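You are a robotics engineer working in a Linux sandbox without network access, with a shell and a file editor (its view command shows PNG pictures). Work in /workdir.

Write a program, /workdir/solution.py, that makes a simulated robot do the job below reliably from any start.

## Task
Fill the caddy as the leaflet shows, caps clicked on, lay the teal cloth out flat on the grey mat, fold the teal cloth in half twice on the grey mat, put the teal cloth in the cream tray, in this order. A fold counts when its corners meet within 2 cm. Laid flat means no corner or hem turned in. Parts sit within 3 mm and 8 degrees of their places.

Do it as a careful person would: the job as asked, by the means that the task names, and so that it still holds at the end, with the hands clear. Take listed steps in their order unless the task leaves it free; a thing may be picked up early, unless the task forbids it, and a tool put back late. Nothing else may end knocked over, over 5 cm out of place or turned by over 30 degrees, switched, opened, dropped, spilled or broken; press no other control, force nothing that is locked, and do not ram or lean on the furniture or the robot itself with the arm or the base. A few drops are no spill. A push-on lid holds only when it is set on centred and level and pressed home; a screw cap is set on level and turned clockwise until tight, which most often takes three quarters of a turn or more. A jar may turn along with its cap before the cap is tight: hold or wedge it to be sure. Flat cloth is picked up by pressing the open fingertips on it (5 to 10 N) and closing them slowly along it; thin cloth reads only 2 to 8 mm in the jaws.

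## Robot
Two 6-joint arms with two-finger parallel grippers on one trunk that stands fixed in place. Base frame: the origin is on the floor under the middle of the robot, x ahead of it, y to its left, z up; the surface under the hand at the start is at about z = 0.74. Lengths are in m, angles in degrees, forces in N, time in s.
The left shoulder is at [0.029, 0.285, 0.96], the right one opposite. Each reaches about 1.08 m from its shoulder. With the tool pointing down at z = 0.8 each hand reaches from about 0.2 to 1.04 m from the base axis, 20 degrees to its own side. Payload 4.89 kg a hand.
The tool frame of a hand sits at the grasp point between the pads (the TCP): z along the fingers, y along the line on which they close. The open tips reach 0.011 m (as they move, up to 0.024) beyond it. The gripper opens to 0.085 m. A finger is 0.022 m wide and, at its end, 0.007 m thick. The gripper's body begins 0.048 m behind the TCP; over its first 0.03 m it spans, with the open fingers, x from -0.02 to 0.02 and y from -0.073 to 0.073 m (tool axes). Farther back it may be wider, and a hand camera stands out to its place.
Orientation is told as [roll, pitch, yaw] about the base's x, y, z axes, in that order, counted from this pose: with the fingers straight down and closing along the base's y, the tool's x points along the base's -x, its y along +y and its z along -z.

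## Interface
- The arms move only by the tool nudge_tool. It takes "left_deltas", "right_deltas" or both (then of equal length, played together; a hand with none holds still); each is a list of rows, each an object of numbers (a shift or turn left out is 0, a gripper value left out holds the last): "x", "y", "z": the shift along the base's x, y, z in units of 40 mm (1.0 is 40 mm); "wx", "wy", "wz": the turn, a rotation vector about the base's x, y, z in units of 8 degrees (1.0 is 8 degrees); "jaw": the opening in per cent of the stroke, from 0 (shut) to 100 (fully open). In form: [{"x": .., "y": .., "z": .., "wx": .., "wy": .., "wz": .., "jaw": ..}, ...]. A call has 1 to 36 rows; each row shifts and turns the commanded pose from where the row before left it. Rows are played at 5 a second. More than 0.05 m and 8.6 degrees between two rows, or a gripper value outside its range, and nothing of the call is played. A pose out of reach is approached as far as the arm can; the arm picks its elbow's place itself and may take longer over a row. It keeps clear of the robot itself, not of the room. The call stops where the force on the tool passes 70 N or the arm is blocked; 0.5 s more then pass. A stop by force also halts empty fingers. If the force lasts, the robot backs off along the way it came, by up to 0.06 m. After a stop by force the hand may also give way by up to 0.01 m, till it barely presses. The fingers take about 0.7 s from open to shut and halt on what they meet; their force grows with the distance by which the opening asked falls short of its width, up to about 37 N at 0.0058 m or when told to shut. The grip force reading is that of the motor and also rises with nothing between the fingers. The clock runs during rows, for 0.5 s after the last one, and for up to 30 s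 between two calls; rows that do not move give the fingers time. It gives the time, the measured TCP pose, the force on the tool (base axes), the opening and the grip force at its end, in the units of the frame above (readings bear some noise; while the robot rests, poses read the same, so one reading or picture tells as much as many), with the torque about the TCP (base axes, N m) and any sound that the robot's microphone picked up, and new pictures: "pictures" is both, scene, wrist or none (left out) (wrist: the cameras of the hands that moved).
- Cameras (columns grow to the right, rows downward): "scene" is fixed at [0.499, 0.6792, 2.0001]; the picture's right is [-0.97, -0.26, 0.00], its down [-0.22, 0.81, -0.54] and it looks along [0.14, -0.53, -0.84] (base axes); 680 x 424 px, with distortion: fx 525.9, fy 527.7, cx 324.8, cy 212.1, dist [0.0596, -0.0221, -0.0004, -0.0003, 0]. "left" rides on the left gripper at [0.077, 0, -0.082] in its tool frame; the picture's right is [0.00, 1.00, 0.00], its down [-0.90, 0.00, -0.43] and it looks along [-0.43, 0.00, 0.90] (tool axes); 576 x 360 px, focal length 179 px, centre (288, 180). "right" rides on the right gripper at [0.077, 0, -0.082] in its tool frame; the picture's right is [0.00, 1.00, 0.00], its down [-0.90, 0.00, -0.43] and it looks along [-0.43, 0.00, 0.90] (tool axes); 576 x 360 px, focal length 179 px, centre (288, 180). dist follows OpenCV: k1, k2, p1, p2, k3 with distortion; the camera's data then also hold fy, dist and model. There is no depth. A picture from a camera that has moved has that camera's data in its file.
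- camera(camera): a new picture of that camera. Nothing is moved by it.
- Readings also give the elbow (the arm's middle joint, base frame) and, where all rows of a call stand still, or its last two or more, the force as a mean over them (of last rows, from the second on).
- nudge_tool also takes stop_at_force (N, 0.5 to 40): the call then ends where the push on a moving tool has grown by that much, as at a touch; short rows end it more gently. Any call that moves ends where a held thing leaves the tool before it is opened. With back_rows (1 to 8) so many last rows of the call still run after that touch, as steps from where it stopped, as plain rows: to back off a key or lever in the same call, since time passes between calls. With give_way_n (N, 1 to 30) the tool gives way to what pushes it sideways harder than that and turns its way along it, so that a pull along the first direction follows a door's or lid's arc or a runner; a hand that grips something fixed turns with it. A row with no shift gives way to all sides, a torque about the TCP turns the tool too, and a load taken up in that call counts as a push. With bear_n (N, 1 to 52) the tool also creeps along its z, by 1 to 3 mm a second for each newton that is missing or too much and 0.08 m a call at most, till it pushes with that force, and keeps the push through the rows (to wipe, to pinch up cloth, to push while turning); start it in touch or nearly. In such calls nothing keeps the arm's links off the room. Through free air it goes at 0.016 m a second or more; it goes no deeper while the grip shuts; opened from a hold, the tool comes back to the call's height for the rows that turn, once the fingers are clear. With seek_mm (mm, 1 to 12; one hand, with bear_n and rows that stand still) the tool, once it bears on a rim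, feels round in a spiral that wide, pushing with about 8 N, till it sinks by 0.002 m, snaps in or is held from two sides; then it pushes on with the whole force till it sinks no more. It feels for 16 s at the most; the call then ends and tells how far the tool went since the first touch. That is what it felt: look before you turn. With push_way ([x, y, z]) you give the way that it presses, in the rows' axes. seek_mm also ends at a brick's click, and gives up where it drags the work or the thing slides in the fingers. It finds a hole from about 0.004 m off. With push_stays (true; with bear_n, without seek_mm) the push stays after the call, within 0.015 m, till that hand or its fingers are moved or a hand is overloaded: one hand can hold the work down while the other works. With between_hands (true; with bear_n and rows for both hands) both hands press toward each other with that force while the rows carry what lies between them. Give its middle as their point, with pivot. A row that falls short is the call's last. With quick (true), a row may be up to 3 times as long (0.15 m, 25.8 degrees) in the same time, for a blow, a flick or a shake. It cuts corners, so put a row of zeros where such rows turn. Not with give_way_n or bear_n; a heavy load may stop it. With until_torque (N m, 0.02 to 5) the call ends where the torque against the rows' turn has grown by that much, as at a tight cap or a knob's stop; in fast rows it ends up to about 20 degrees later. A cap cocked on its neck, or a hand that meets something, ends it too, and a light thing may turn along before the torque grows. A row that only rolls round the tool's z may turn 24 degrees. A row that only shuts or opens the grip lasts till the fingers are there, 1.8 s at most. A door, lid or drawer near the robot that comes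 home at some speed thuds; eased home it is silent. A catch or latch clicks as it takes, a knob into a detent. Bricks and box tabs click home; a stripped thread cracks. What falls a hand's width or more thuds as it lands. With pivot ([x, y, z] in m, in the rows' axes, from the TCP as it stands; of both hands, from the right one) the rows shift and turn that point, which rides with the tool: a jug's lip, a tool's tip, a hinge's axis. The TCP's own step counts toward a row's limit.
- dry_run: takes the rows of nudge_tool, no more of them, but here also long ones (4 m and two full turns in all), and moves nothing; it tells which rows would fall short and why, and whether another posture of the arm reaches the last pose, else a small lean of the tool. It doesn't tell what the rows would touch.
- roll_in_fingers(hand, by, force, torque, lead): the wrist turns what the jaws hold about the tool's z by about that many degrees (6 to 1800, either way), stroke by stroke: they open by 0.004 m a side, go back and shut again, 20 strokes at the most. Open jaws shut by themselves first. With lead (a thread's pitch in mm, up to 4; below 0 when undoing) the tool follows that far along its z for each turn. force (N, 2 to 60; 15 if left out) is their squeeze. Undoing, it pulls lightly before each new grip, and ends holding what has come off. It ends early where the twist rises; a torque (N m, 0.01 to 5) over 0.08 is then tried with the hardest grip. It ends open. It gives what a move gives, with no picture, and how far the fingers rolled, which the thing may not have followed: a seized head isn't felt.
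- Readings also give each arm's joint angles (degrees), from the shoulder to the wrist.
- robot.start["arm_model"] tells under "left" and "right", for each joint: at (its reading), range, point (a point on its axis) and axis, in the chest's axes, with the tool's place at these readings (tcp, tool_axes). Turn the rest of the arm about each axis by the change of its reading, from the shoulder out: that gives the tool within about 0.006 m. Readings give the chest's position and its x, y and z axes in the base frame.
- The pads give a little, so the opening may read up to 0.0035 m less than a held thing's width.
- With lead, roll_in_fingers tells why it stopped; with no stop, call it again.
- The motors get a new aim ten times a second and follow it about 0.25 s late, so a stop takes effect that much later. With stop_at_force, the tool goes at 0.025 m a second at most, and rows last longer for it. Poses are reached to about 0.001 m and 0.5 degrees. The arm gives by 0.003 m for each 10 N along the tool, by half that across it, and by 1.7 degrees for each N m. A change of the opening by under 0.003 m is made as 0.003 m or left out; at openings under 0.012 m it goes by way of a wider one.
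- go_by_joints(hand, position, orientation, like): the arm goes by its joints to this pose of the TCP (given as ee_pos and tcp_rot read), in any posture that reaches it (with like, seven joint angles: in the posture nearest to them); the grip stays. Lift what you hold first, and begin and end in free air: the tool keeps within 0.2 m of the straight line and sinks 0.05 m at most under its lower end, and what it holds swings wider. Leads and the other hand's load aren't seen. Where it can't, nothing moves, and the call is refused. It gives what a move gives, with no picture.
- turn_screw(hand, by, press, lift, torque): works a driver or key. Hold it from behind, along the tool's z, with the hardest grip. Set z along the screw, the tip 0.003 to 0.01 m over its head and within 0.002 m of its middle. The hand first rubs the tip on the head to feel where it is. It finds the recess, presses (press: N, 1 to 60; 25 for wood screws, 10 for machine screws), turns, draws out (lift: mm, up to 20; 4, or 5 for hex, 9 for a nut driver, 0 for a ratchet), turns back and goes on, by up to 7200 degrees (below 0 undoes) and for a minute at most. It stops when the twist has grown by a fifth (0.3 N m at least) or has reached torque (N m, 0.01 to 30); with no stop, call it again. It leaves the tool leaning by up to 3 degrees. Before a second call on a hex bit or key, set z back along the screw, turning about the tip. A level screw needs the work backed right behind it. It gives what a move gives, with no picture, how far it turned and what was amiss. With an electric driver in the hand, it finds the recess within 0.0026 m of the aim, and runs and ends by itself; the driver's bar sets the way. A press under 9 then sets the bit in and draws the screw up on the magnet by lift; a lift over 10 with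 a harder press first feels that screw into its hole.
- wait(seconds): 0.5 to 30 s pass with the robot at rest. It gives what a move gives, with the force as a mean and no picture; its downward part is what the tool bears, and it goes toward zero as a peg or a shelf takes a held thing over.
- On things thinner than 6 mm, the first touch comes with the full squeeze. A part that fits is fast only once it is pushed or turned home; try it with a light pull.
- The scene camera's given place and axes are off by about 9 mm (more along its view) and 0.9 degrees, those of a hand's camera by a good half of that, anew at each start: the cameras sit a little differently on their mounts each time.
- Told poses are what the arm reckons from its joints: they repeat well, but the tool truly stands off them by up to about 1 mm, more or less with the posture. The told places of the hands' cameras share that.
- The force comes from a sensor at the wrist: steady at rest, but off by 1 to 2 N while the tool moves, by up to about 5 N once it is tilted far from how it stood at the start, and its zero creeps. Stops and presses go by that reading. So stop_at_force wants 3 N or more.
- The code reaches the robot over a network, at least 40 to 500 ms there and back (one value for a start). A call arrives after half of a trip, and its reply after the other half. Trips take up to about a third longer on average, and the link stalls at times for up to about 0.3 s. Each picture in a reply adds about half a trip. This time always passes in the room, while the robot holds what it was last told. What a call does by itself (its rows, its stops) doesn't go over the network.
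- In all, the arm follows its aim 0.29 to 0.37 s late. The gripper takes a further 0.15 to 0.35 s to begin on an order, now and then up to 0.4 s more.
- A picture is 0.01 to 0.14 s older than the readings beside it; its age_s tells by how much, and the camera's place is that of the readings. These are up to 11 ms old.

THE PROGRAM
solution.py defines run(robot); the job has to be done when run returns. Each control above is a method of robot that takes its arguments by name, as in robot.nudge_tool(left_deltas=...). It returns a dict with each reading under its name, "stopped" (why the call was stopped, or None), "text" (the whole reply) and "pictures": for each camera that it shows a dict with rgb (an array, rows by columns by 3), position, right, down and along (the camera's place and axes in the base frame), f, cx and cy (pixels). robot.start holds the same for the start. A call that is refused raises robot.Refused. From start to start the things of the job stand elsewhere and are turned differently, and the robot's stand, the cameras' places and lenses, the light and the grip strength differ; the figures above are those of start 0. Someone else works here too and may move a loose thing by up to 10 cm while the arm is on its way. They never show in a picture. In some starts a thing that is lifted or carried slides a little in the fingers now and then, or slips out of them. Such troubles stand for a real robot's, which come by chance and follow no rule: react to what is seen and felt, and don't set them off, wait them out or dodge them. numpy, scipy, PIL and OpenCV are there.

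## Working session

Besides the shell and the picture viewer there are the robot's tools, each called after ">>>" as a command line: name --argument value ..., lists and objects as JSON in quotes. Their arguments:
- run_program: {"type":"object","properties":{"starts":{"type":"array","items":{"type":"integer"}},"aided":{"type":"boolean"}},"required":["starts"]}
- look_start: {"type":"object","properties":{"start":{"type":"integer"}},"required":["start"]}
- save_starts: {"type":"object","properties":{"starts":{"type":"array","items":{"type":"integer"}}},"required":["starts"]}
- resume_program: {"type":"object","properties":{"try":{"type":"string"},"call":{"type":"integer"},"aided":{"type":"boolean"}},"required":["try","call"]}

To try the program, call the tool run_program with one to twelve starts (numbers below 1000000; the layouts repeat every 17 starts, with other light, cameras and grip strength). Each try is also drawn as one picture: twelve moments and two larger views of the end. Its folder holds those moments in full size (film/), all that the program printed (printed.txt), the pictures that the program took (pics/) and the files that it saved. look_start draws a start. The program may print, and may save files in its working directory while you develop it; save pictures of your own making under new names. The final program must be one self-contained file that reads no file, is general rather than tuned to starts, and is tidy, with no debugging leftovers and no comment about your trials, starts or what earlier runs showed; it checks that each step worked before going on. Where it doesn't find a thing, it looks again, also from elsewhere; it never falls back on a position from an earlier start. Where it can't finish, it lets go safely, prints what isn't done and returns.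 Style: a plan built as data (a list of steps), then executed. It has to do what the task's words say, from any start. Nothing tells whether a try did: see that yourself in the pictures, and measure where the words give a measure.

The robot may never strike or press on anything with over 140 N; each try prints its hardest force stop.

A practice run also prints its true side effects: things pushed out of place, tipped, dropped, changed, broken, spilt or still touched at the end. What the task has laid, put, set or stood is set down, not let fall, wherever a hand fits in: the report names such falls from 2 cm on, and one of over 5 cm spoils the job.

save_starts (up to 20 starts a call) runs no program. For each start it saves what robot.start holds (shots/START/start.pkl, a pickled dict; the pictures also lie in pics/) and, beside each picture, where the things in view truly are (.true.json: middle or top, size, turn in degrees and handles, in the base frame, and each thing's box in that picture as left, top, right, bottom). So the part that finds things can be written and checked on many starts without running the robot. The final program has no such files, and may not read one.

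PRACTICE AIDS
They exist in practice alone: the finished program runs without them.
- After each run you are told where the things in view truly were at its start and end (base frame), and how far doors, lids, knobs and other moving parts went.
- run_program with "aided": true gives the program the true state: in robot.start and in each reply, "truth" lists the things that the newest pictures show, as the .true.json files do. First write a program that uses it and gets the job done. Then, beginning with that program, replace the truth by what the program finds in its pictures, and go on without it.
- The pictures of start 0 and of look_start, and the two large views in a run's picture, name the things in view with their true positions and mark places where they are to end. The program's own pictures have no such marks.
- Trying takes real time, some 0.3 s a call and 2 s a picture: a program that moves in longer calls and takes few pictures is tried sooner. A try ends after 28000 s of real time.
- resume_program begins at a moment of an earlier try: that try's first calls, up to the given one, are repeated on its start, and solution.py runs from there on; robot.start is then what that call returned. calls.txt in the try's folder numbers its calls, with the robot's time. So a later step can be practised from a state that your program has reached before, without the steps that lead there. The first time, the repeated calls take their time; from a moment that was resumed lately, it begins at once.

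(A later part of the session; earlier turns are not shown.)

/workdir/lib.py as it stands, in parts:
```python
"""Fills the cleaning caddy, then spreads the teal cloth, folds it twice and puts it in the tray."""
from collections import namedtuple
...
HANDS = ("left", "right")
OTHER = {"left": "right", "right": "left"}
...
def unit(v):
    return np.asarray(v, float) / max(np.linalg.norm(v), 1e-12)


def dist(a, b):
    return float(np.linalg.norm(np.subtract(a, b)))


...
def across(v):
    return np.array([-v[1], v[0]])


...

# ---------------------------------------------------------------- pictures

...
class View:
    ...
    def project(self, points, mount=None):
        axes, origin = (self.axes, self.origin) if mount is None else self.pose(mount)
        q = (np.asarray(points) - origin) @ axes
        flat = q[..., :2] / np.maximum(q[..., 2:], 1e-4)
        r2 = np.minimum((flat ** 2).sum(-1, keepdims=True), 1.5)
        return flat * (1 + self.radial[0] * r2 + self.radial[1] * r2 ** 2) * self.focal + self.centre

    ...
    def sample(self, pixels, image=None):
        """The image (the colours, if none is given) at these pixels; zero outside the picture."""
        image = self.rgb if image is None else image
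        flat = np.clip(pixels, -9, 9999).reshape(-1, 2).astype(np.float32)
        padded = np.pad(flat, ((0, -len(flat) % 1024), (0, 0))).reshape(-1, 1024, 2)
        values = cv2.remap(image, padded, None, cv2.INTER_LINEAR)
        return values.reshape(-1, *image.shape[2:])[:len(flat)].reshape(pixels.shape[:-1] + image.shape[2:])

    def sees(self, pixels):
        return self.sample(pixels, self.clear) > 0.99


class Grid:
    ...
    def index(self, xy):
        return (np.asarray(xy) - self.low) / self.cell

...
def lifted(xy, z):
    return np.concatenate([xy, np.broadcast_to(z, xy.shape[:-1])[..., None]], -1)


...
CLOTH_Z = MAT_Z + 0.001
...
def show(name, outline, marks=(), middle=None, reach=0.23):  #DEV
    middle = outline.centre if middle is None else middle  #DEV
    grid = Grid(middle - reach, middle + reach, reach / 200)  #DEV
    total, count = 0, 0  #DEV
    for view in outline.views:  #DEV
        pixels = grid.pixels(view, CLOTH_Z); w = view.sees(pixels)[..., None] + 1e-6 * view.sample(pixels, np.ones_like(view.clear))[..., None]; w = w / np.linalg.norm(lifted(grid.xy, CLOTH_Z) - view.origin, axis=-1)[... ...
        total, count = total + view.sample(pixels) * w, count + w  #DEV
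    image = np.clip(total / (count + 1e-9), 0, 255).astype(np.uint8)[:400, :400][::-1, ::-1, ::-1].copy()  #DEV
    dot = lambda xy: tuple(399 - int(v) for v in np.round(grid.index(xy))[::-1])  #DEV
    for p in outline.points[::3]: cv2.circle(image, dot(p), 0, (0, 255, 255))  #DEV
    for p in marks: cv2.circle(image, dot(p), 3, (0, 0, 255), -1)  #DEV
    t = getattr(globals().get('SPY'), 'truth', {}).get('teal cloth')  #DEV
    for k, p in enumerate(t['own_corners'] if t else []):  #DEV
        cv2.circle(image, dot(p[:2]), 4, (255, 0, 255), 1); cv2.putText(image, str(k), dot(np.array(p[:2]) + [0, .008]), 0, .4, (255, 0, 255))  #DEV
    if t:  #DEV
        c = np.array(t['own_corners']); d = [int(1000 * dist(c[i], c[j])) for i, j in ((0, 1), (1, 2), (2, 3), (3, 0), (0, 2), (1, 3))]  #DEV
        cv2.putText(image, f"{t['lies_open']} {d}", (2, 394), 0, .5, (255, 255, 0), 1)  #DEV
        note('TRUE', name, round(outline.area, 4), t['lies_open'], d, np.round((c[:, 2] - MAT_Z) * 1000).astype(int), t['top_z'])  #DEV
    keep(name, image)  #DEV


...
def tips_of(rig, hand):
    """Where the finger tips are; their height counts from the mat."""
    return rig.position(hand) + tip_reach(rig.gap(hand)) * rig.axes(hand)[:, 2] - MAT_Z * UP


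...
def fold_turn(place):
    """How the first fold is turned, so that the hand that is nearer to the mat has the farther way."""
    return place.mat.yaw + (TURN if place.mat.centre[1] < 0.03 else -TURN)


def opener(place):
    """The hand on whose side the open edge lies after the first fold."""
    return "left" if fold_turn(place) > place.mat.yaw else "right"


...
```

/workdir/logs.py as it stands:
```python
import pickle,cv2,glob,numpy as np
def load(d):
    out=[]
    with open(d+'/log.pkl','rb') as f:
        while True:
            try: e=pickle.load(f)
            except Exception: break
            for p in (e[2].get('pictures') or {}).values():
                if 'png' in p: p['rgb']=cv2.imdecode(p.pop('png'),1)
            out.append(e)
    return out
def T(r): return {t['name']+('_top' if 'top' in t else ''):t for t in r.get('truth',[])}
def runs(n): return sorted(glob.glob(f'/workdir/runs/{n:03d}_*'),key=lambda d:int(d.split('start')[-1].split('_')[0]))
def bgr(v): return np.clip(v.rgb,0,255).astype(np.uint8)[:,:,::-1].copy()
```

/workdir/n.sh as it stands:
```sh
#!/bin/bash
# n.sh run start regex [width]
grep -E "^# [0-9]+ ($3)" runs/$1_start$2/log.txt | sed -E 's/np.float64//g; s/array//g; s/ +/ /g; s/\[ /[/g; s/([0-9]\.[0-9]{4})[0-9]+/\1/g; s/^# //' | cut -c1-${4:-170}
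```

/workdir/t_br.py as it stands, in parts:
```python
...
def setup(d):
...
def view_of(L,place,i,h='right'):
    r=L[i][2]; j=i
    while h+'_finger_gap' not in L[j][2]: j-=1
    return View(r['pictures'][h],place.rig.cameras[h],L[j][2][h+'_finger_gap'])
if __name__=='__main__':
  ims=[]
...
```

View /workdir/v/a.png

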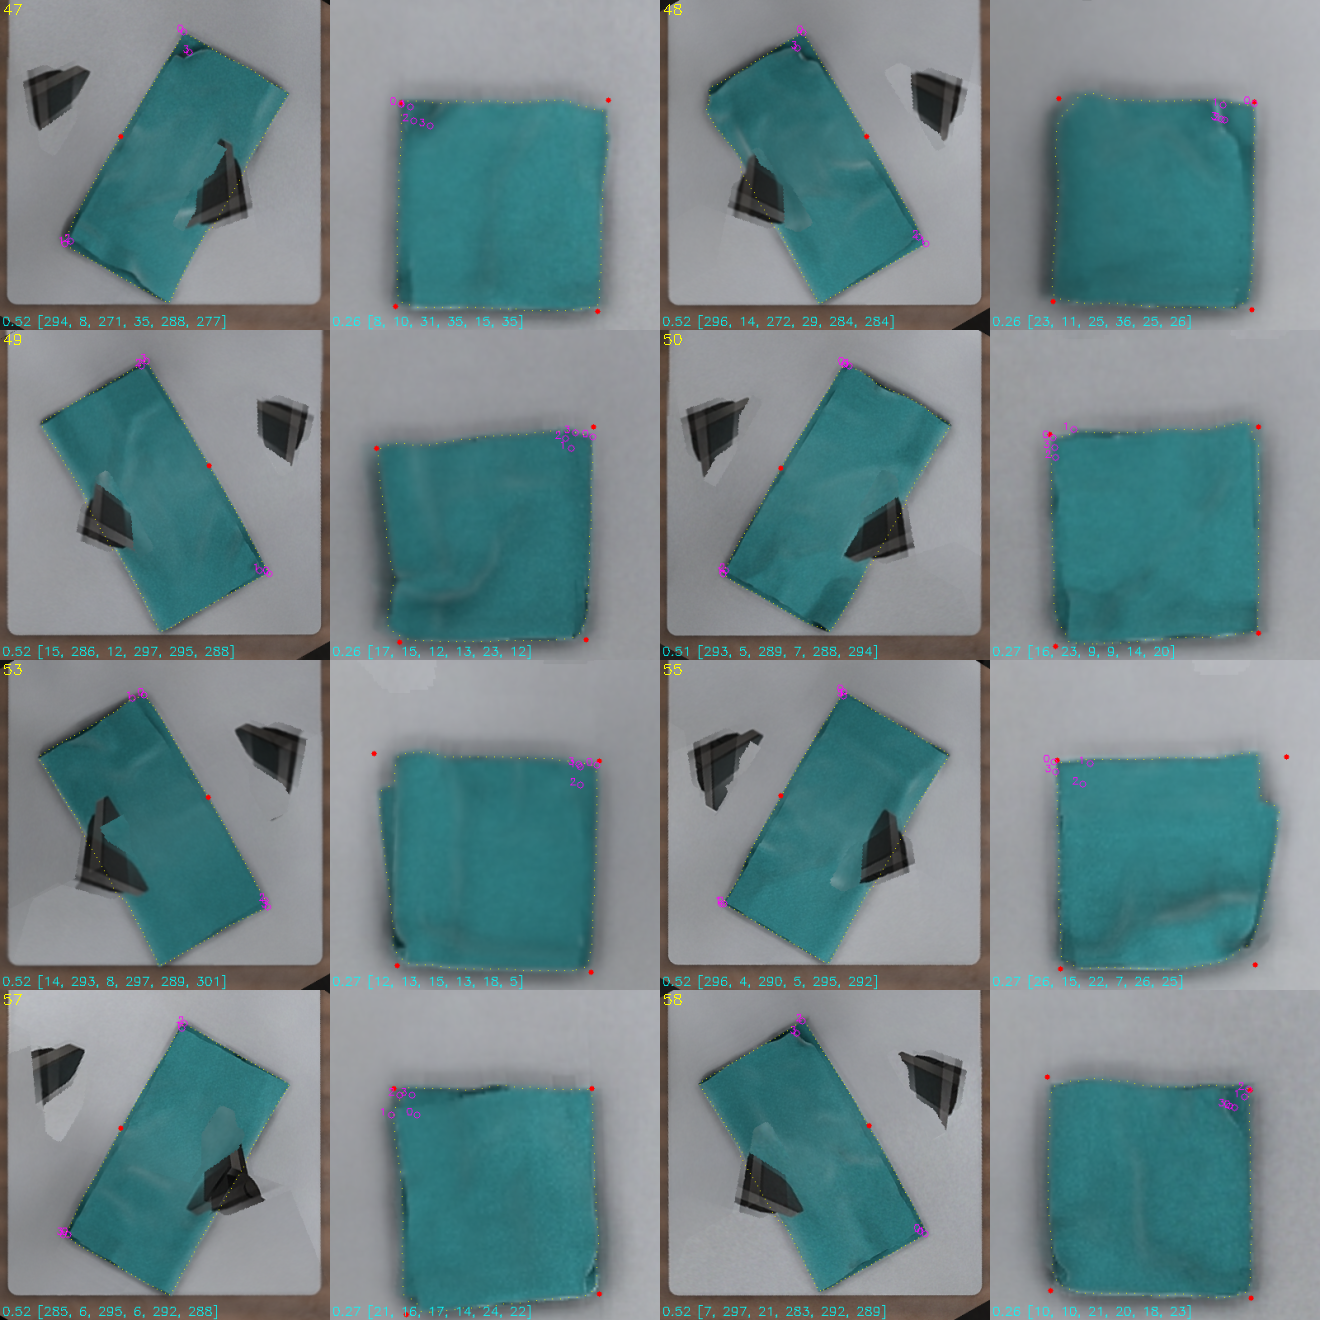

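```bash
cd /workdir && for s in 47 48 49 50 51 53 55 57 58; do echo "== $s"; ./n.sh 044 $s 'TRUE (laid|bare|hem)|quad|DONE|TAUTEN' 150 | grep -B5 -A4 'DONE lay_flat' | grep -v 'DONE' | sed -E 's/ \[-?[0-9.]+ -?[0-9.]+ ?\]$//; s/TRUE //' | cut -c1-110; done
```

```text
== 47
489 quad [0.2924 0.2957 0.2948 0.2927] 0.0024 [0.0043 0.0032 0.0036 0.0092] 0.5 2
489 laid 0.087 0.99 [295, 294, 275, 286, 415, 396] [1 1 1 25] 0.767
489 TAUTEN
502 quad [0.2944 0.2971 0.2953 0.2934] 0.0021 [0.0044 0.0039 0.0034 0.0105] 0.3 2
502 laid 0.0874 1.0 [296, 294, 276, 285, 416, 396] [1 1 1 25] 0.767
525 bare 0.0447 0.52 [295, 2, 275, 33, 294, 276] [2 14 15 26] 0.768
533 bare 0.0443 0.52 [294, 8, 276, 32, 290, 281] [2 13 8 26] 0.768
544 bare 0.0441 0.52 [294, 8, 271, 35, 288, 277] [3 13 9 27] 0.769
== 48
366 quad [0.2919 0.294 0.2981 0.2874] 0.0038 [0.0056 0.0023 0.0063 0.0028] 0.8 0
366 laid 0.0864 0.98 [291, 295, 279, 280, 409, 400] [1 1 6 20] 0.762
366 TAUTEN
379 quad [0.294 0.2959 0.2971 0.2893] 0.0031 [0.0061 0.0035 0.0039 0.0028] 0.4 -1
379 laid 0.0871 1.0 [293, 296, 283, 280, 415, 399] [1 1 5 20] 0.762
402 bare 0.0448 0.51 [296, 6, 286, 27, 295, 287] [1 1 7 22] 0.764
410 bare 0.0444 0.51 [296, 13, 280, 26, 288, 289] [1 1 10 24] 0.766
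420 bare 0.0441 0.52 [296, 12, 277, 28, 287, 287] [1 1 9 24] 0.766
== 49
392 quad [0.2978 0.2959 0.2982 0.2866] 0.0025 [-0.0003 0.0027 0.0032 0.0059] 0.3 -1
392 laid 0.0873 1.0 [294, 284, 293, 296, 417, 408] [1 9 10 1] 0.753
392 TAUTEN
405 quad [0.2985 0.2975 0.2985 0.2873] 0.0019 [-0.001 0.003 0.003 0.0058] 0.1 -1
405 laid 0.0877 1.0 [294, 285, 294, 297, 417, 410] [1 9 10 1] 0.754
428 bare 0.0448 0.51 [12, 289, 9, 297, 296, 291] [2 11 11 2] 0.754
436 bare 0.0443 0.52 [13, 290, 12, 297, 297, 291] [2 11 11 2] 0.753
446 bare 0.0443 0.52 [15, 286, 12, 297, 295, 288] [2 11 11 2] 0.755
== 50
425 quad [0.3023 0.2954 0.2974 0.2871] 0.003 [0.0062 0.0029 0.0051 0.0015] 1.3 2
425 laid 0.0875 1.0 [289, 297, 286, 296, 415, 411] [2 1 1 3] 0.749
425 TAUTEN
438 quad [0.3017 0.2967 0.2964 0.2889] 0.0033 [0.0056 0.0037 0.0048 0.0012] 1.0 2
438 laid 0.0878 1.0 [290, 297, 289, 294, 415, 411] [2 1 1 3] 0.751
461 bare 0.0451 0.52 [293, 21, 294, 13, 306, 281] [1 3 2 6] 0.758
469 bare 0.0447 0.51 [293, 3, 292, 7, 291, 294] [1 2 3 5] 0.758
479 bare 0.0448 0.51 [293, 5, 289, 7, 288, 294] [1 2 3 5] 0.758
== 51
461 quad [0.3019 0.2936 0.2959 0.2833] 0.0034 [0.0062 0.0033 0.0032 -0.0004] 1.5 1
461 laid 0.0865 1.0 [283, 294, 291, 290, 409, 410] [18 7 1 1] 0.76
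461 TAUTEN
474 quad [0.3033 0.2969 0.2943 0.2876] 0.0027 [0.0042 0.0037 0.0016 -0.0005] 0.5 1
474 laid 0.0877 1.0 [285, 295, 296, 292, 411, 415] [16 8 1 1] 0.758
503 quad [0.2609 0.1414 0.2061 0.1209] 0.0242 [0.0087 0.0482 0.0007 -0.0009] 11.4 -44
503 laid 0.0298 0.36 [121, 12, 237, 200, 112, 236] [16 3 1 1] 0.799
574 quad [0.2925 0.2474 0.2954 0.1805] 0.0176 [0.0206 -0.0013 0.0073 0.0093] 5.9 -1
== 53
359 quad [0.2972 0.2952 0.2973 0.2901] 0.0016 [0.0052 0.0034 0.0036 0.0016] 0.5 0
359 laid 0.0874 1.0 [291, 295, 296, 295, 416, 415] [3 1 1 1] 0.751
359 TAUTEN
372 quad [0.2986 0.2943 0.297 0.2926] 0.0016 [0.0048 0.0038 0.0035 0.0016] 0.5 0
372 laid 0.0879 1.0 [291, 296, 296, 296, 417, 416] [4 1 1 1] 0.75
395 bare 0.0449 0.52 [2, 296, 1, 297, 297, 296] [4 5 2 1] 0.75
403 bare 0.0447 0.52 [7, 297, 6, 297, 294, 300] [4 4 3 1] 0.754
413 bare 0.0449 0.52 [8, 292, 7, 297, 292, 297] [5 4 3 2] 0.756
== 55
334 quad [0.2962 0.2893 0.2968 0.2934] 0.0043 [0.0016 0.0018 -0.0006 0.0054] 1.0 -1
334 laid 0.087 1.0 [295, 295, 296, 289, 415, 415] [1 1 3 1] 0.749
334 TAUTEN
348 quad [0.2959 0.2935 0.2986 0.2926] 0.0021 [0.0017 0.0012 -0.0008 0.0039] 0.2 0
348 laid 0.0878 1.0 [296, 295, 295, 294, 417, 417] [1 2 2 1] 0.747
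371 bare 0.0453 0.51 [2, 296, 6, 298, 298, 296] [2 3 7 1] 0.755
380 bare 0.0447 0.52 [5, 294, 8, 298, 296, 296] [2 3 9 1] 0.754
391 bare 0.0446 0.52 [6, 291, 7, 298, 296, 293] [2 3 8 1] 0.756
--
520 quad [0.2986 0.2908 0.2983 0.2863] 0.0026 [-0.0008 0.0036 0.0013 0.0026] 1.1 -1
520 laid 0.0867 0.99 [291, 296, 289, 298, 413, 417] [1 1 5 1] 0.749
520 TAUTEN
533 quad [0.2985 0.2945 0.2979 0.2916] 0.0027 [0.001 0.0033 0.003 0.0021] 0.1 -1
533 laid 0.088 1.0 [295, 297, 292, 297, 418, 416] [1 1 4 1] 0.749
556 bare 0.0448 0.52 [297, 4, 297, 4, 300, 293] [1 2 4 3] 0.75
564 bare 0.0441 0.52 [296, 5, 295, 4, 296, 294] [1 2 6 3] 0.75
574 bare 0.0441 0.52 [296, 4, 290, 5, 295, 292] [1 2 5 3] 0.753
== 57
425 quad [0.3006 0.2988 0.2969 0.2866] 0.0048 [0.0042 0.0063 0.0019 0.0021] 0.5 -1
425 laid 0.0878 1.0 [285, 296, 294, 295, 411, 415] [5 1 1 2] 0.755
425 TAUTEN
438 quad [0.2999 0.2985 0.297 0.2877] 0.0026 [0.0043 0.0054 0.0019 0.0013] 0.1 -1
438 laid 0.0879 1.0 [288, 297, 294, 295, 414, 415] [5 1 1 2] 0.751
461 bare 0.0447 0.52 [291, 2, 294, 5, 293, 292] [11 7 6 6] 0.753
469 bare 0.0445 0.52 [291, 5, 295, 10, 292, 294] [9 6 7 6] 0.754
477 bare 0.0445 0.52 [290, 5, 295, 6, 296, 290] [11 6 5 7] 0.753
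== 58
349 quad [0.2871 0.2982 0.3005 0.2912] 0.0038 [0.008 0.0018 0.004 0.0016] 0.4 -1
349 laid 0.0868 0.98 [296, 296, 279, 288, 418, 400] [3 1 1 8] 0.758
349 TAUTEN
362 quad [0.2913 0.2996 0.2993 0.2917] 0.0015 [0.004 0.0015 0.005 -0.0003] 0.3 0
362 laid 0.0878 0.98 [296, 296, 284, 289, 418, 405] [3 1 1 12] 0.754
385 bare 0.0454 0.52 [5, 297, 17, 291, 301, 287] [6 3 4 16] 0.758
393 bare 0.0446 0.52 [5, 297, 19, 288, 294, 291] [6 3 5 19] 0.761
403 bare 0.0446 0.52 [7, 297, 21, 283, 292, 289] [6 3 5 19] 0.761
```

```bash
cd /workdir && cat > t_corner.py <<'EOF'
import logs,cv2,numpy as np,lib,sys
from lib import *
from t_br import setup,view_of
rows=[]
for s,lo,hi,k in ((47,486,545,3),(48,362,441,3),(51,458,496,0),(58,345,404,3)):
    L,place=setup(f'runs/044_start{s}'); c=None; cand=[]
    for i in range(lo,hi):
        r=L[i][2]; T=logs.T(r)
        if 'teal cloth' in T: c=np.array(T['teal cloth']['own_corners'])[k]
        for h in HANDS:
            if h in (r.get('pictures') or {}) and c is not None:
                v=view_of(L,place,i,h); u,w=v.project(c).astype(int)
                if 25<u<550 and 25<w<335 and v.sees(np.array([[u,w]]))[0]: cand.append((i,v,u,w,c))
    pick=[cand[0],cand[1]]+sorted(cand[2:],key=lambda x:dist(x[1].origin,x[4]))[:5:2]
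    ims=[]
    for i,v,u,w,c in pick[:5]:
        im=cv2.resize(np.clip(logs.bgr(v)[w-24:w+24,u-24:u+24]*1.3,0,255).astype(np.uint8),(264,264),interpolation=cv2.INTER_CUBIC); cv2.putText(im,f'{s} {i} d{dist(v.origin,c):.2f}',(2,14),0,.5,(0,255,255)); ims.append(im)
    while len(ims)<5: ims.append(ims[0]*0)
    rows.append(np.hstack(ims))
cv2.imwrite('v/a.png',np.vstack(rows))
EOF
python3 t_corner.py
```

```text
(no output)
```

View /workdir/v/a.png

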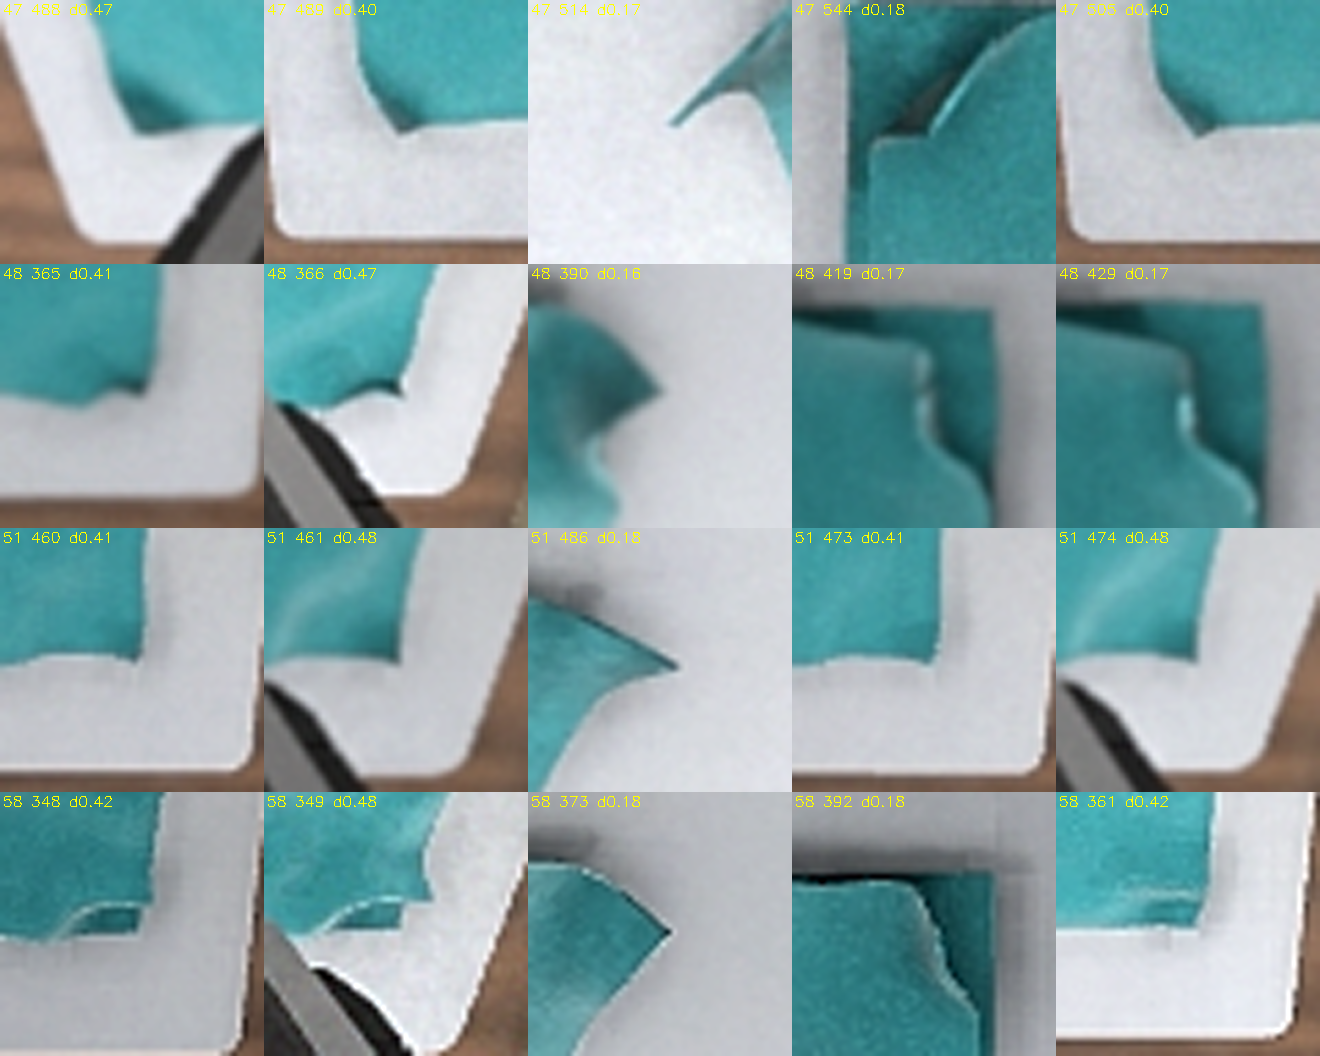

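```bash
cd /workdir && for s in 47 48 58 51; do echo "== $s"; ./n.sh 044 $s 'TRUE|stretch|gaps|DONE lay' 150 | sed '/DONE lay_flat/q' | sed -E 's/TRUE //; s/\{|\}//g; s/.left.:/L/; s/.right.:/R/' | grep -vE 'trail|heap|hem ' | cut -c1-90 | tail -16; done
```

```text
== 47
375 stretch 0.299 1.5 -0.2 'l': (2, 27), 'r': (0, 31)
383 triangle 0.0392 0.45 [231, 217, 232, 282, 332, 53] [1 24 1 20] 0.771
389 gaps R (0.0027, 4.4)
397 stretch 0.246 1.8 -0.3 'l': (2, 21), 'r': (1, 18)
405 edge 0.0676 0.79 [259, 238, 203, 254, 359, 309] [1 -43 -1 3] 0.768
420 laid 0.0812 0.92 [296, 279, 232, 253, 410, 332] [1 1 3 2] 0.76
426 gaps L (0.0027, 5.0), R (0.0027, 3.3)
434 stretch 0.256 1.0 -0.1 'l': (1, 33), 'r': (0, 34)
442 edge 0.0676 0.79 [290, 230, 268, 228, 365, 344] [-82 -9 3 22] 0.768
456 laid 0.0846 0.97 [297, 295, 265, 274, 413, 384] [1 1 1 29] 0.771
462 gaps L (0.0024, 21.8), R (0.0027, 2.2)
467 stretch 0.255 2.0 -0.1 'l': (1, 35), 'r': (0, 38)
475 edge 0.0703 0.81 [285, 222, 279, 208, 363, 344] [-23 -9 2 24] 0.766
489 laid 0.087 0.99 [295, 294, 275, 286, 415, 396] [1 1 1 25] 0.767
502 laid 0.0874 1.0 [296, 294, 276, 285, 416, 396] [1 1 1 25] 0.767
502 DONE lay_flat 931.3
== 48
239 laid 0.0181 0.18 [92, 73, 132, 45, 162, 63] [12 -1 -1 28] 0.839
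248 gaps L (0.0072, 17.4)
266 gaps R (0.0025, 22.7)
280 gaps L (0.0032, 22.8)
287 stretch 0.317 1.1 0.0 'l': (3, 27), 'r': (1, 33)
295 triangle 0.0376 0.47 [230, 220, 208, 273, 66, 346] [1 1 10 9] 0.777
301 gaps R (0.0029, 3.6)
308 stretch 0.245 4.3 0.1 'l': (3, 25), 'r': (0, 30)
316 edge 0.0485 0.56 [210, 145, 181, 259, 201, 321] [2 7 1 4] 0.769
329 laid 0.0697 0.79 [294, 152, 247, 271, 244, 392] [4 6 1 21] 0.763
335 gaps L (0.0029, 4.1), R (0.0025, 23.2)
344 stretch 0.265 6.0 0.1 'l': (0, 33), 'r': (1, 32)
352 edge 0.0692 0.79 [278, 217, 284, 217, 366, 344] [-14 -36 6 20] 0.766
366 laid 0.0864 0.98 [291, 295, 279, 280, 409, 400] [1 1 6 20] 0.762
379 laid 0.0871 1.0 [293, 296, 283, 280, 415, 399] [1 1 5 20] 0.762
379 DONE lay_flat 665.3
== 58
239 laid 0.0223 0.24 [72, 110, 132, 52, 177, 39] [33 -1 -1 18] 0.792
248 gaps L (0.0044, 4.1)
262 gaps R (0.0027, 2.6)
270 stretch 0.331 1.5 -0.3 'l': (3, 1), 'r': (1, 36)
278 triangle 0.0368 0.43 [252, 250, 226, 247, 22, 342] [3 2 12 13] 0.777
284 gaps R (0.0024, 19.9)
291 stretch 0.242 2.9 -0.3 'l': (3, 1), 'r': (2, 24)
299 edge 0.0616 0.7 [290, 197, 217, 215, 323, 327] [3 1 11 11] 0.777
313 laid 0.0778 0.88 [286, 296, 235, 276, 403, 367] [3 1 1 16] 0.766
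319 gaps L (0.0024, 20.1), R (0.0024, 19.9)
327 stretch 0.257 2.1 -0.4 'l': (2, 38), 'r': (1, 34)
335 edge 0.0713 0.81 [216, 288, 224, 290, 378, 348] [4 -26 -10 15] 0.767
349 laid 0.0868 0.98 [296, 296, 279, 288, 418, 400] [3 1 1 8] 0.758
362 laid 0.0878 0.98 [296, 296, 284, 289, 418, 405] [3 1 1 12] 0.754
362 DONE lay_flat 637.5
== 51
347 triangle 0.0426 0.5 [191, 227, 279, 198, 103, 355] [3 1 10 7] 0.767
353 gaps R (0.0029, 5.3)
360 stretch 0.259 6.4 -0.1 'l': (3, 33), 'r': (2, 34)
368 edge 0.0658 0.78 [289, 254, 275, 196, 367, 346] [21 7 -80 9] 0.765
382 laid 0.087 1.0 [278, 297, 294, 291, 404, 415] [18 6 1 1] 0.76
395 laid 0.0871 1.0 [281, 297, 294, 291, 405, 417] [17 6 1 1] 0.759
401 gaps L (0.0024, 13.2), R (0.0024, 38.6)
406 stretch 0.252 4.9 -0.4 'l': (3, 31), 'r': (2, 35)
414 edge 0.0673 0.78 [272, 218, 278, 215, 360, 341] [18 6 -31 -11] 0.766
428 laid 0.0841 0.96 [270, 294, 288, 291, 407, 401] [17 6 1 1] 0.759
434 gaps L (0.0024, 10.1), R (0.0024, 10.3)
440 stretch 0.26 6.0 -0.0 'l': (3, 36), 'r': (2, 36)
448 edge 0.0698 0.81 [290, 214, 279, 221, 360, 356] [17 6 -21 -16] 0.767
461 laid 0.0865 1.0 [283, 294, 291, 290, 409, 410] [18 7 1 1] 0.76
474 laid 0.0877 1.0 [285, 295, 296, 292, 411, 415] [16 8 1 1] 0.758
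474 DONE lay_flat 948.2
```

```bash
cd /workdir && for r in 034 035 036; do echo "== $r"; head -3 runs/${r}_start8/calls.txt | cut -c1-150; ./n.sh $r 8 'TRUE|STROKE|TAUTEN|LOST' 100 | head -14; done; cat dev/x_i1.py | head -40; cat dev/x_i2.py
```

```text
== 034
1 3.0 s nudge_tool
2 3.1 s camera
3 3.4 s camera
4 TRUE a 0.0874 1.0 [285, 284, 284, 281, 412, 389] [7 10 10 14] 0.756
== 035
1 3.0 s nudge_tool
2 3.1 s camera
3 3.4 s camera
4 TRUE a 0.0874 1.0 [285, 284, 284, 281, 412, 389] [7 10 10 14] 0.756
== 036
1 3.0 s nudge_tool
2 3.1 s camera
3 3.4 s camera
4 TRUE a 0.0874 1.0 [285, 284, 284, 281, 412, 389] [7 10 10 14] 0.756
67 TRUE b 0.0865 0.97 [288, 284, 281, 280, 405, 395] [7 4 13 12] 0.757
def zs(place,name):
    place.rig.look('scene'); c=truth(); d=[int(1000*dist(c[i],c[j])) for i,j in ((0,1),(1,2),(2,3),(3,0),(0,2),(1,3))]
    note('Z',name,d,np.round((c[:,2]-MAT_Z)*1000,1),np.round((c[:,:2]-place.mat.centre)*1000).astype(int).tolist())
def stroke(place,quad,u,v,force,lean=0,pin=True,gap=0.02,hover=None):
    rig=place.rig; hand='left' if v>0 else 'right'; other=OTHER[hand]
    corner=quad.point(u,v); way=unit(corner-quad.centre)
    if pin: press_on(place,{other:(quad.centre-.07*way,down(closing_along(across(way))))},.05,14,push_stays=True)
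    else: place.fly(**{other:aside(place,other)})
    axes=down(closing_along(way),-lean*way)
    axes=rig.leaning(hand,[at(corner+.03*way,.77),at(corner+.03*way,.82)],axes)
    if hover is None:
        press_on(place,{hand:(corner-.06*way,axes)},gap,force)
        note('pressed',tips_of(rig,hand),rig.force(hand))
        rig.go(hand,Pose(rig.position(hand)+at(.045*way,0)),step=.004,bear_n=force,push_way=DOWNWARD)
        note('mid',tips_of(rig,hand),rig.force(hand),rig.force(other)); zs(place,'mid')
        rig.go(hand,Pose(rig.position(hand)+at(.035*way,0)),step=.004,bear_n=force,push_way=DOWNWARD)
    else:
        p=tips_over(place,hand,corner-.06*way,hover,axes,gap)
        place.fly(LOW_TRAVEL_Z,**{hand:Pose(p.position+.03*UP,p.axes,gap)}); rig.go(hand,p,step=.01,still=1)
        rig.go(hand,Pose(p.position+at(.045*way,0)),step=.004); note('mid',tips_of(rig,hand),rig.force(hand)); zs(place,'mid')
        rig.go(hand,Pose(p.position+at(.08*way,0)),step=.004)
    rise(place,HANDS if pin else [hand],.05)
    zs(place,f'after {u} {v} f{force} l{lean} pin{pin} h{hover}')
def run(robot):
    global CLOTHLOG; CLOTHLOG=False
    place=resume(robot,'026_start8'); rig=place.rig
    o=status(place,'a'); quad=Quad(o,place.mat.yaw); zs(place,'start')
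    stroke(place,quad,-1,-1,2)
    stroke(place,quad,-1,1,5,lean=0)
    stroke(place,quad,1,1,0,pin=True,hover=.003)
    o=status(place,'b'); zs(place,'end')
def zs(place,name):
    place.rig.look('scene'); c=truth(); d=[int(1000*dist(c[i],c[j])) for i,j in ((0,1),(1,2),(2,3),(3,0),(0,2),(1,3))]
    note('Z',name,d,np.round((c[:,2]-MAT_Z)*1000,1),np.round((c[:,:2]-place.mat.centre)*1000).astype(int).tolist())
def side(place,hand,corner,name):
    way=heading(0)
    v=place.look_from(hand,place.hover(hand,corner+[-.01,0],.80),.83); u,w=v.project(at(corner,.745)).astype(int)
    keep(name,cv2.resize(np.clip(v.raw[max(w-60,0):w+60,max(u-60,0):u+60,::-1],0,255).astype(np.uint8),(400,400),interpolation=cv2.INTER_CUBIC))
def tamp(place,quad,u,v,force,dwell):
    rig=place.rig; hand='left' if v>0 else 'right'; other=OTHER[hand]
    corner=quad.point(u,v); way=unit(corner-quad.centre)
    place.fly(**{other:aside(place,other)})
    side(place,hand,corner,'c')
    axes=down(closing_along(way))
    for back in (.052,.045,.038,.031):
        p=tips_over(place,hand,corner-back*way,.008,axes,.024)
        place.fly(.8,**{hand:Pose(p.position,p.axes,.024)})
        rig.play({hand:[{}]*dwell},bear_n=force,push_way=DOWNWARD); note(rig.force(hand))
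        rig.shift(.01,**{hand:p})
    rise(place,[hand],.04)
    zs(place,f'after {u} {v} f{force}')
    side(place,hand,corner,'c')
def run(robot):
    global CLOTHLOG; CLOTHLOG=False
    place=resume(robot,'026_start8'); rig=place.rig
    o=status(place,'a'); quad=Quad(o,place.mat.yaw); zs(place,'start')
    tamp(place,quad,-1,1,40,15)
    tamp(place,quad,1,1,15,8)
    tamp(place,quad,-1,-1,40,8)
    o=status(place,'b'); zs(place,'end')
```

```bash
cd /workdir && for r in 034 035 036; do echo "== $r"; ./n.sh $r 8 'Z ' 140 | cut -c1-100; done; python3 - <<'EOF'
import re,glob,numpy as np
# corner heights of nearly flat cloths, against how many pinches came before
for f in sorted(glob.glob('/workdir/runs/0[23][67]_*/log.txt')+glob.glob('/workdir/runs/044_*/log.txt')):
    n=0; out=[]
    for l in open(f):
        if not l.startswith('# '): continue
        w=l.split()
        if w[2]=='gaps': n+=l.count('(')
        if w[2]=='TRUE' and w[3]=='laid' and float(w[5])>=.96 and not out:
            out.append((n,re.findall(r'\[([^\]]*)\]',l)))
    if out: print(f[14:-8],out[0][0],out[0][1][0],'|',out[0][1][1])
EOF
```

```text
== 034
5 Z start [285, 284, 284, 281, 412, 389] [7. 10. 10. 14.] [[125, -142], [119, 143], [-165, 151], [-1
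13 Z mid [289, 285, 284, 285, 399, 408] [7. 10. 11. 16.] [[112, -147], [118, 142], [-167, 139], [-17
17 Z after -1 -1 f2 l0 pinTrue hNone [261, 266, 267, 271, 332, 413] [7. 8. 10. 63.] [[73, -135], [10
22 Z mid [107, 222, 145, 61, 206, 107] [5. 9. 7. 2.] [[74, -23], [117, 75], [-105, 79], [27, 17]]
25 Z after 1 1 f0 l0 pinFalse h0.002 [106, 222, 145, 61, 206, 106] [6. 8. 7. 2.] [[74, -23], [117, 7
33 Z mid [106, 222, 145, 61, 206, 106] [6. 8. 7. 2.] [[74, -23], [117, 74], [-105, 79], [27, 17]]
37 Z after -1 1 f5 l25 pinTrue hNone [106, 222, 145, 61, 206, 106] [6. 8. 7. 2.] [[74, -23], [117, 7
== 035
5 Z start [285, 284, 284, 281, 412, 389] [7. 10. 10. 14.] [[125, -142], [119, 143], [-165, 151], [-1
13 Z mid [289, 284, 292, 292, 404, 414] [8. 10. 10. 8.] [[117, -146], [119, 143], [-166, 143], [-175
17 Z after -1 -1 f2 l0 pinTrue hNone [289, 284, 286, 283, 404, 403] [7. 10. 10. 16.] [[117, -146], [
== 036
5 Z start [285, 284, 284, 281, 412, 389] [7. 10. 10. 14.] [[125, -142], [119, 143], [-165, 151], [-1
23 Z after -1 1 f40 [278, 284, 287, 273, 415, 378] [7. 9. 8. 14.] [[115, -133], [108, 145], [-176, 1
42 Z after 1 1 f15 [287, 291, 287, 273, 413, 391] [7. 37. 10. 14.] [[115, -133], [117, 153], [-173, 
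62 Z after -1 -1 f40 [288, 284, 281, 280, 405, 395] [7. 4. 13. 12.] [[104, -143], [106, 145], [-178,
68 Z end [288, 284, 281, 280, 405, 395] [7. 4. 13. 12.] [[104, -143], [106, 145], [-178, 149], [-176
026_start0 0 288, 298, 290, 296, 415, 413 | 6 3 1 1
026_start1 0 290, 284, 289, 281, 415, 394 |  3 14 11  1
026_start11 0 264, 273, 278, 287, 417, 359 |  1 27  7 10
026_start15 0 287, 272, 273, 270, 391, 388 | 1 1 1 1
026_start16 0 289, 293, 289, 290, 415, 406 |  1  1  1 14
026_start2 0 270, 284, 285, 288, 408, 388 | 13  1  1  1
026_start3 0 292, 294, 290, 289, 413, 410 |  3  1  1 11
026_start4 0 285, 278, 288, 282, 406, 394 |  6 10  1 12
026_start5 0 281, 279, 297, 290, 415, 395 |  1 21  1  1
026_start6 0 292, 295, 291, 295, 415, 413 | 6 1 1 1
026_start8 0 284, 285, 284, 280, 411, 389 |  8 10 10 14
026_start9 0 283, 298, 290, 283, 407, 408 | 14  1  2 11
037_start10 7 291, 297, 289, 297, 415, 414 | 2 4 1 1
037_start11 11 294, 286, 288, 286, 405, 410 |  1  7 10 13
037_start12 7 280, 288, 281, 294, 401, 406 | 2 1 1 5
037_start13 17 294, 287, 295, 287, 411, 410 | 1 1 8 1
037_start14 10 294, 293, 296, 291, 414, 415 | 1 1 4 1
037_start15 4 296, 289, 292, 290, 421, 403 |  2  1  1 11
037_start2 3 289, 297, 267, 280, 415, 385 | 5 1 1 1
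037_start4 6 266, 261, 289, 293, 415, 366 | 1 1 9 8
037_start5 13 294, 289, 287, 282, 417, 397 |  1  1  1 12
037_start7 3 288, 295, 271, 288, 405, 401 |  3  1  1 11
037_start8 6 283, 294, 296, 288, 415, 405 | 1 1 1 1
044_start47 10 297, 295, 265, 274, 413, 384 |  1  1  1 29
044_start48 6 291, 295, 279, 280, 409, 400 |  1  1  6 20
044_start49 5 281, 276, 292, 297, 413, 397 |  1  7 10  1
044_start50 8 289, 297, 286, 296, 415, 411 | 2 1 1 3
044_start51 5 278, 297, 294, 291, 404, 415 | 18  6  1  1
044_start53 5 291, 295, 296, 295, 416, 415 | 3 1 1 1
044_start55 4 295, 295, 296, 289, 415, 415 | 1 1 3 1
044_start56 9 293, 278, 297, 291, 411, 408 |  1 11  1  1
044_start57 7 285, 296, 294, 295, 411, 415 | 5 1 1 2
044_start58 5 296, 296, 279, 288, 418, 400 | 3 1 1 8
```

```bash
cd /workdir && python3 - <<'EOF'
import re,glob,numpy as np
from scipy.optimize import nnls
rows=[]
for f in sorted(glob.glob('/workdir/runs/037_*/log.txt')+glob.glob('/workdir/runs/044_*/log.txt')):
    H={k:[] for k in range(4)}; lastheld={}; best=None
    for l in open(f):
        if not l.startswith('# '): continue
        w=l.split()
        if w[2]=='gaps':
            for h in 'lr':
                if ("'left'" if h=='l' else "'right'") in l: lastheld[h]=True
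        if w[2] in('stretch','trail'):
            for h,k,d in re.findall(r"'([lr])': \((\d), (\d+)\)",l):
                if lastheld.pop(h,None) and int(d)<70: H[int(k)].append(int(d))
        if w[2]=='TRUE' and w[3]=='laid' and float(w[5])>=.96:
            a=re.findall(r'\[([^\]]*)\]',l); d=np.array(eval('['+a[0]+']')); z=np.array(a[1].split(),int)
            best=({k:list(v) for k,v in H.items()},d,z)
        if w[2]=='DONE' and w[3]=='lay_flat': break
    if best:
        H,d,z=best
        A=np.zeros((6,4))
        for r,(i,j) in enumerate(((0,1),(1,2),(2,3),(3,0),(0,2),(1,3))): A[r,[i,j]]=.71 if r<4 else 1
        df=nnls(A,np.array([297]*4+[420]*2)-d)[0]
        for k in range(4): rows.append((H[k],z[k],df[k]))
import collections
G=collections.defaultdict(list)
for h,z,df in rows: G['none' if not h else 'min<15' if min(h)<15 else 'min<26' if min(h)<26 else 'one>=26' if len(h)==1 else 'many>=26'].append((z,int(df)))
for k,v in G.items(): print(k,len(v),'mean z %.1f in %.1f'%tuple(np.mean(v,0)),sorted([(int(a),b) for a,b in v])[::-1])
EOF
```

```text
none 15 mean z 5.5 in 6.7 [(25, 21), (16, 9), (11, 7), (9, 8), (5, 0), (3, 5), (3, 2), (3, 0), (2, 0), (1, 37), (1, 5), (1, 4), (1, 2), (1, 1), (1, 0)]
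many>=26 32 mean z 1.9 in 3.5 [(12, 10), (8, 5), (6, 2), (4, 9), (4, 1), (2, 3), (1, 23), (1, 11), (1, 7), (1, 6), (1, 5), (1, 4), (1, 4), (1, 4), (1, 3), (1, 3), (1, 3), (1, 3), (1, 3), (1, 2), (1, 1), (1, 1), (1, 0), (1, 0), (1, 0), (1, 0), (1, 0), (1, 0), (1, 0), (1, 0), (1, 0), (1, 0)]
one>=26 20 mean z 3.5 in 4.5 [(20, 19), (10, 4), (10, 4), (5, 5), (5, 0), (3, 0), (2, 6), (2, 1), (2, 0), (1, 31), (1, 4), (1, 4), (1, 3), (1, 3), (1, 2), (1, 2), (1, 1), (1, 1), (1, 0), (1, 0)]
min<26 14 mean z 3.1 in 3.1 [(13, 6), (9, 5), (5, 1), (4, 3), (3, 2), (1, 7), (1, 5), (1, 4), (1, 4), (1, 2), (1, 2), (1, 1), (1, 1), (1, 0)]
min<15 3 mean z 8.3 in 10.0 [(12, 14), (11, 16), (2, 0)]
```

```bash
cd /workdir && cat > t_pin.py <<'EOF'
import logs,cv2,numpy as np,lib,sys,re
from lib import *
from t_br import setup,view_of
from multiprocessing import Pool
def job(a):
    s,i=a; L,place=setup(f'runs/044_start{s}')
    vs=[view_of(L,place,i+1,'left'),view_of(L,place,i+2,'right')]
    r=L[i][2]; place.rig.reply=r; tips={h:tips_of(place.rig,h)[:2] for h in HANDS}
    op=opener(place); cl=OTHER[op]; out=unit(tips[op]-tips[cl]); mid=(tips[op]+tips[cl])/2
    ang=fold_turn(place); far=across(out)*np.sign(across(out)[0])
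    u,v=np.meshgrid(np.linspace(-.11,.11,220),np.linspace(.17,-.17,340))
    xy=mid+u[...,None]*out+v[...,None]*far; ims=[]
    for h in (cl,op):
        w=vs[HANDS.index(h)]; im=np.clip(w.sample(w.project(lifted(xy,CLOTH_Z+.002)))[...,::-1],0,255).astype(np.uint8).copy()
        for y in (170-125,170,170+125): cv2.line(im,(0,y),(12,y),(0,0,255)); cv2.line(im,(207,y),(219,y),(0,0,255))
        cv2.putText(im,f'{s} {h[0]}',(2,12),0,.45,(0,255,255)); ims.append(im)
    return np.hstack(ims)
if __name__=='__main__':
    R=Pool(2).map(job,[(47,551),(48,447),(49,494),(50,486),(53,450),(55,581),(57,504),(58,410)]); R.append(R[0]*0)
    cv2.imwrite('v/a.png',np.vstack([np.hstack(R[i:i+3]) for i in (0,3,6)]))
EOF
python3 t_pin.py; cat dev/x_f2.py dev/x_f3.py | cut -c1-200
```

```text
def run(robot):
    place=resume(robot,'008_start7'); rig=place.rig
    o=overview(place,'before')
    (cx,cy),(a,b),ang=cv2.minAreaRect((o.points*1000).astype(np.float32)); mid=np.array([cx,cy])/1000
    if a<b: a,b,ang=b,a,ang+90
    ang=wrap(ang,180); note(mid,a,b,ang); w=b/1000-.04; side=heading(ang+90); S=20
    rig.move(**{h:place.travel(h,place.hover(h,mid+side*.15*SIDE[h],.92,ang-90*SIDE[h])) for h in HANDS})
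    pinch2(place,{h:mid+side*w/2*SIDE[h] for h in HANDS},{h:ang-90*SIDE[h] for h in HANDS},.046,8,{h:-side*SIDE[h]*S for h in HANDS})
    rig.move(.02,**pair(place,mid,ang,w,.17,S),still=2); scenepic(place,'hang')
    ang=0; way=heading(ang); end=place.spot(0,0)-way*.1
    rig.move(.02,**pair(place,end+way*.16,ang,w,.16,S),still=2)
    rig.move(.015,**pair(place,end+way*.015,ang,w,.03,S,20)); rig.move(.01,**pair(place,end,ang,w,.012,S,30),still=1)
    scenepic(place,'down')
    rig.set_gap(left=.03,right=.03)
    rig.move(.015,**{h:Pose(rig.position(h)-.06*rig.axes(h)[:,2]) for h in HANDS})
    overview(place,'fold')
def run(robot):
    place=resume(robot,'008_start7'); rig=place.rig
    mid=np.array([.7286,.0679]); ang=-39.7; side=heading(ang+90); way=heading(ang)
    for s,inner,lean,force,pl in ((.11,.02,0,8,1),(-.1,.02,4,8,1),(0.035,.02,4,16,1),(-.035,.02,0,8,0)):
        h='left'; gap=inner+.012
        pinch2(place,{h:mid+side*(.075+.012-gap/2)+way*s},{h:ang},gap,force,{h:-side*lean},.004,{h:-side*pl})
        rig.go(h,Pose(rig.position(h)+.02*UP),step=.01,still=1)
        keep('pin',cv2.resize(np.clip(rig.look(h).raw[110:260,213:363,::-1],0,255).astype(np.uint8),(300,300)))
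        note(SPY.truth['teal cloth']['own_corners'])
        rig.go(h,Pose(rig.position(h)-.028*UP+at(side*.01,0)),step=.01)
        rig.set_gap(left=.03)
        rig.go(h,Pose(rig.position(h)+.06*UP),step=.02)
    overview(place,'fold')
```

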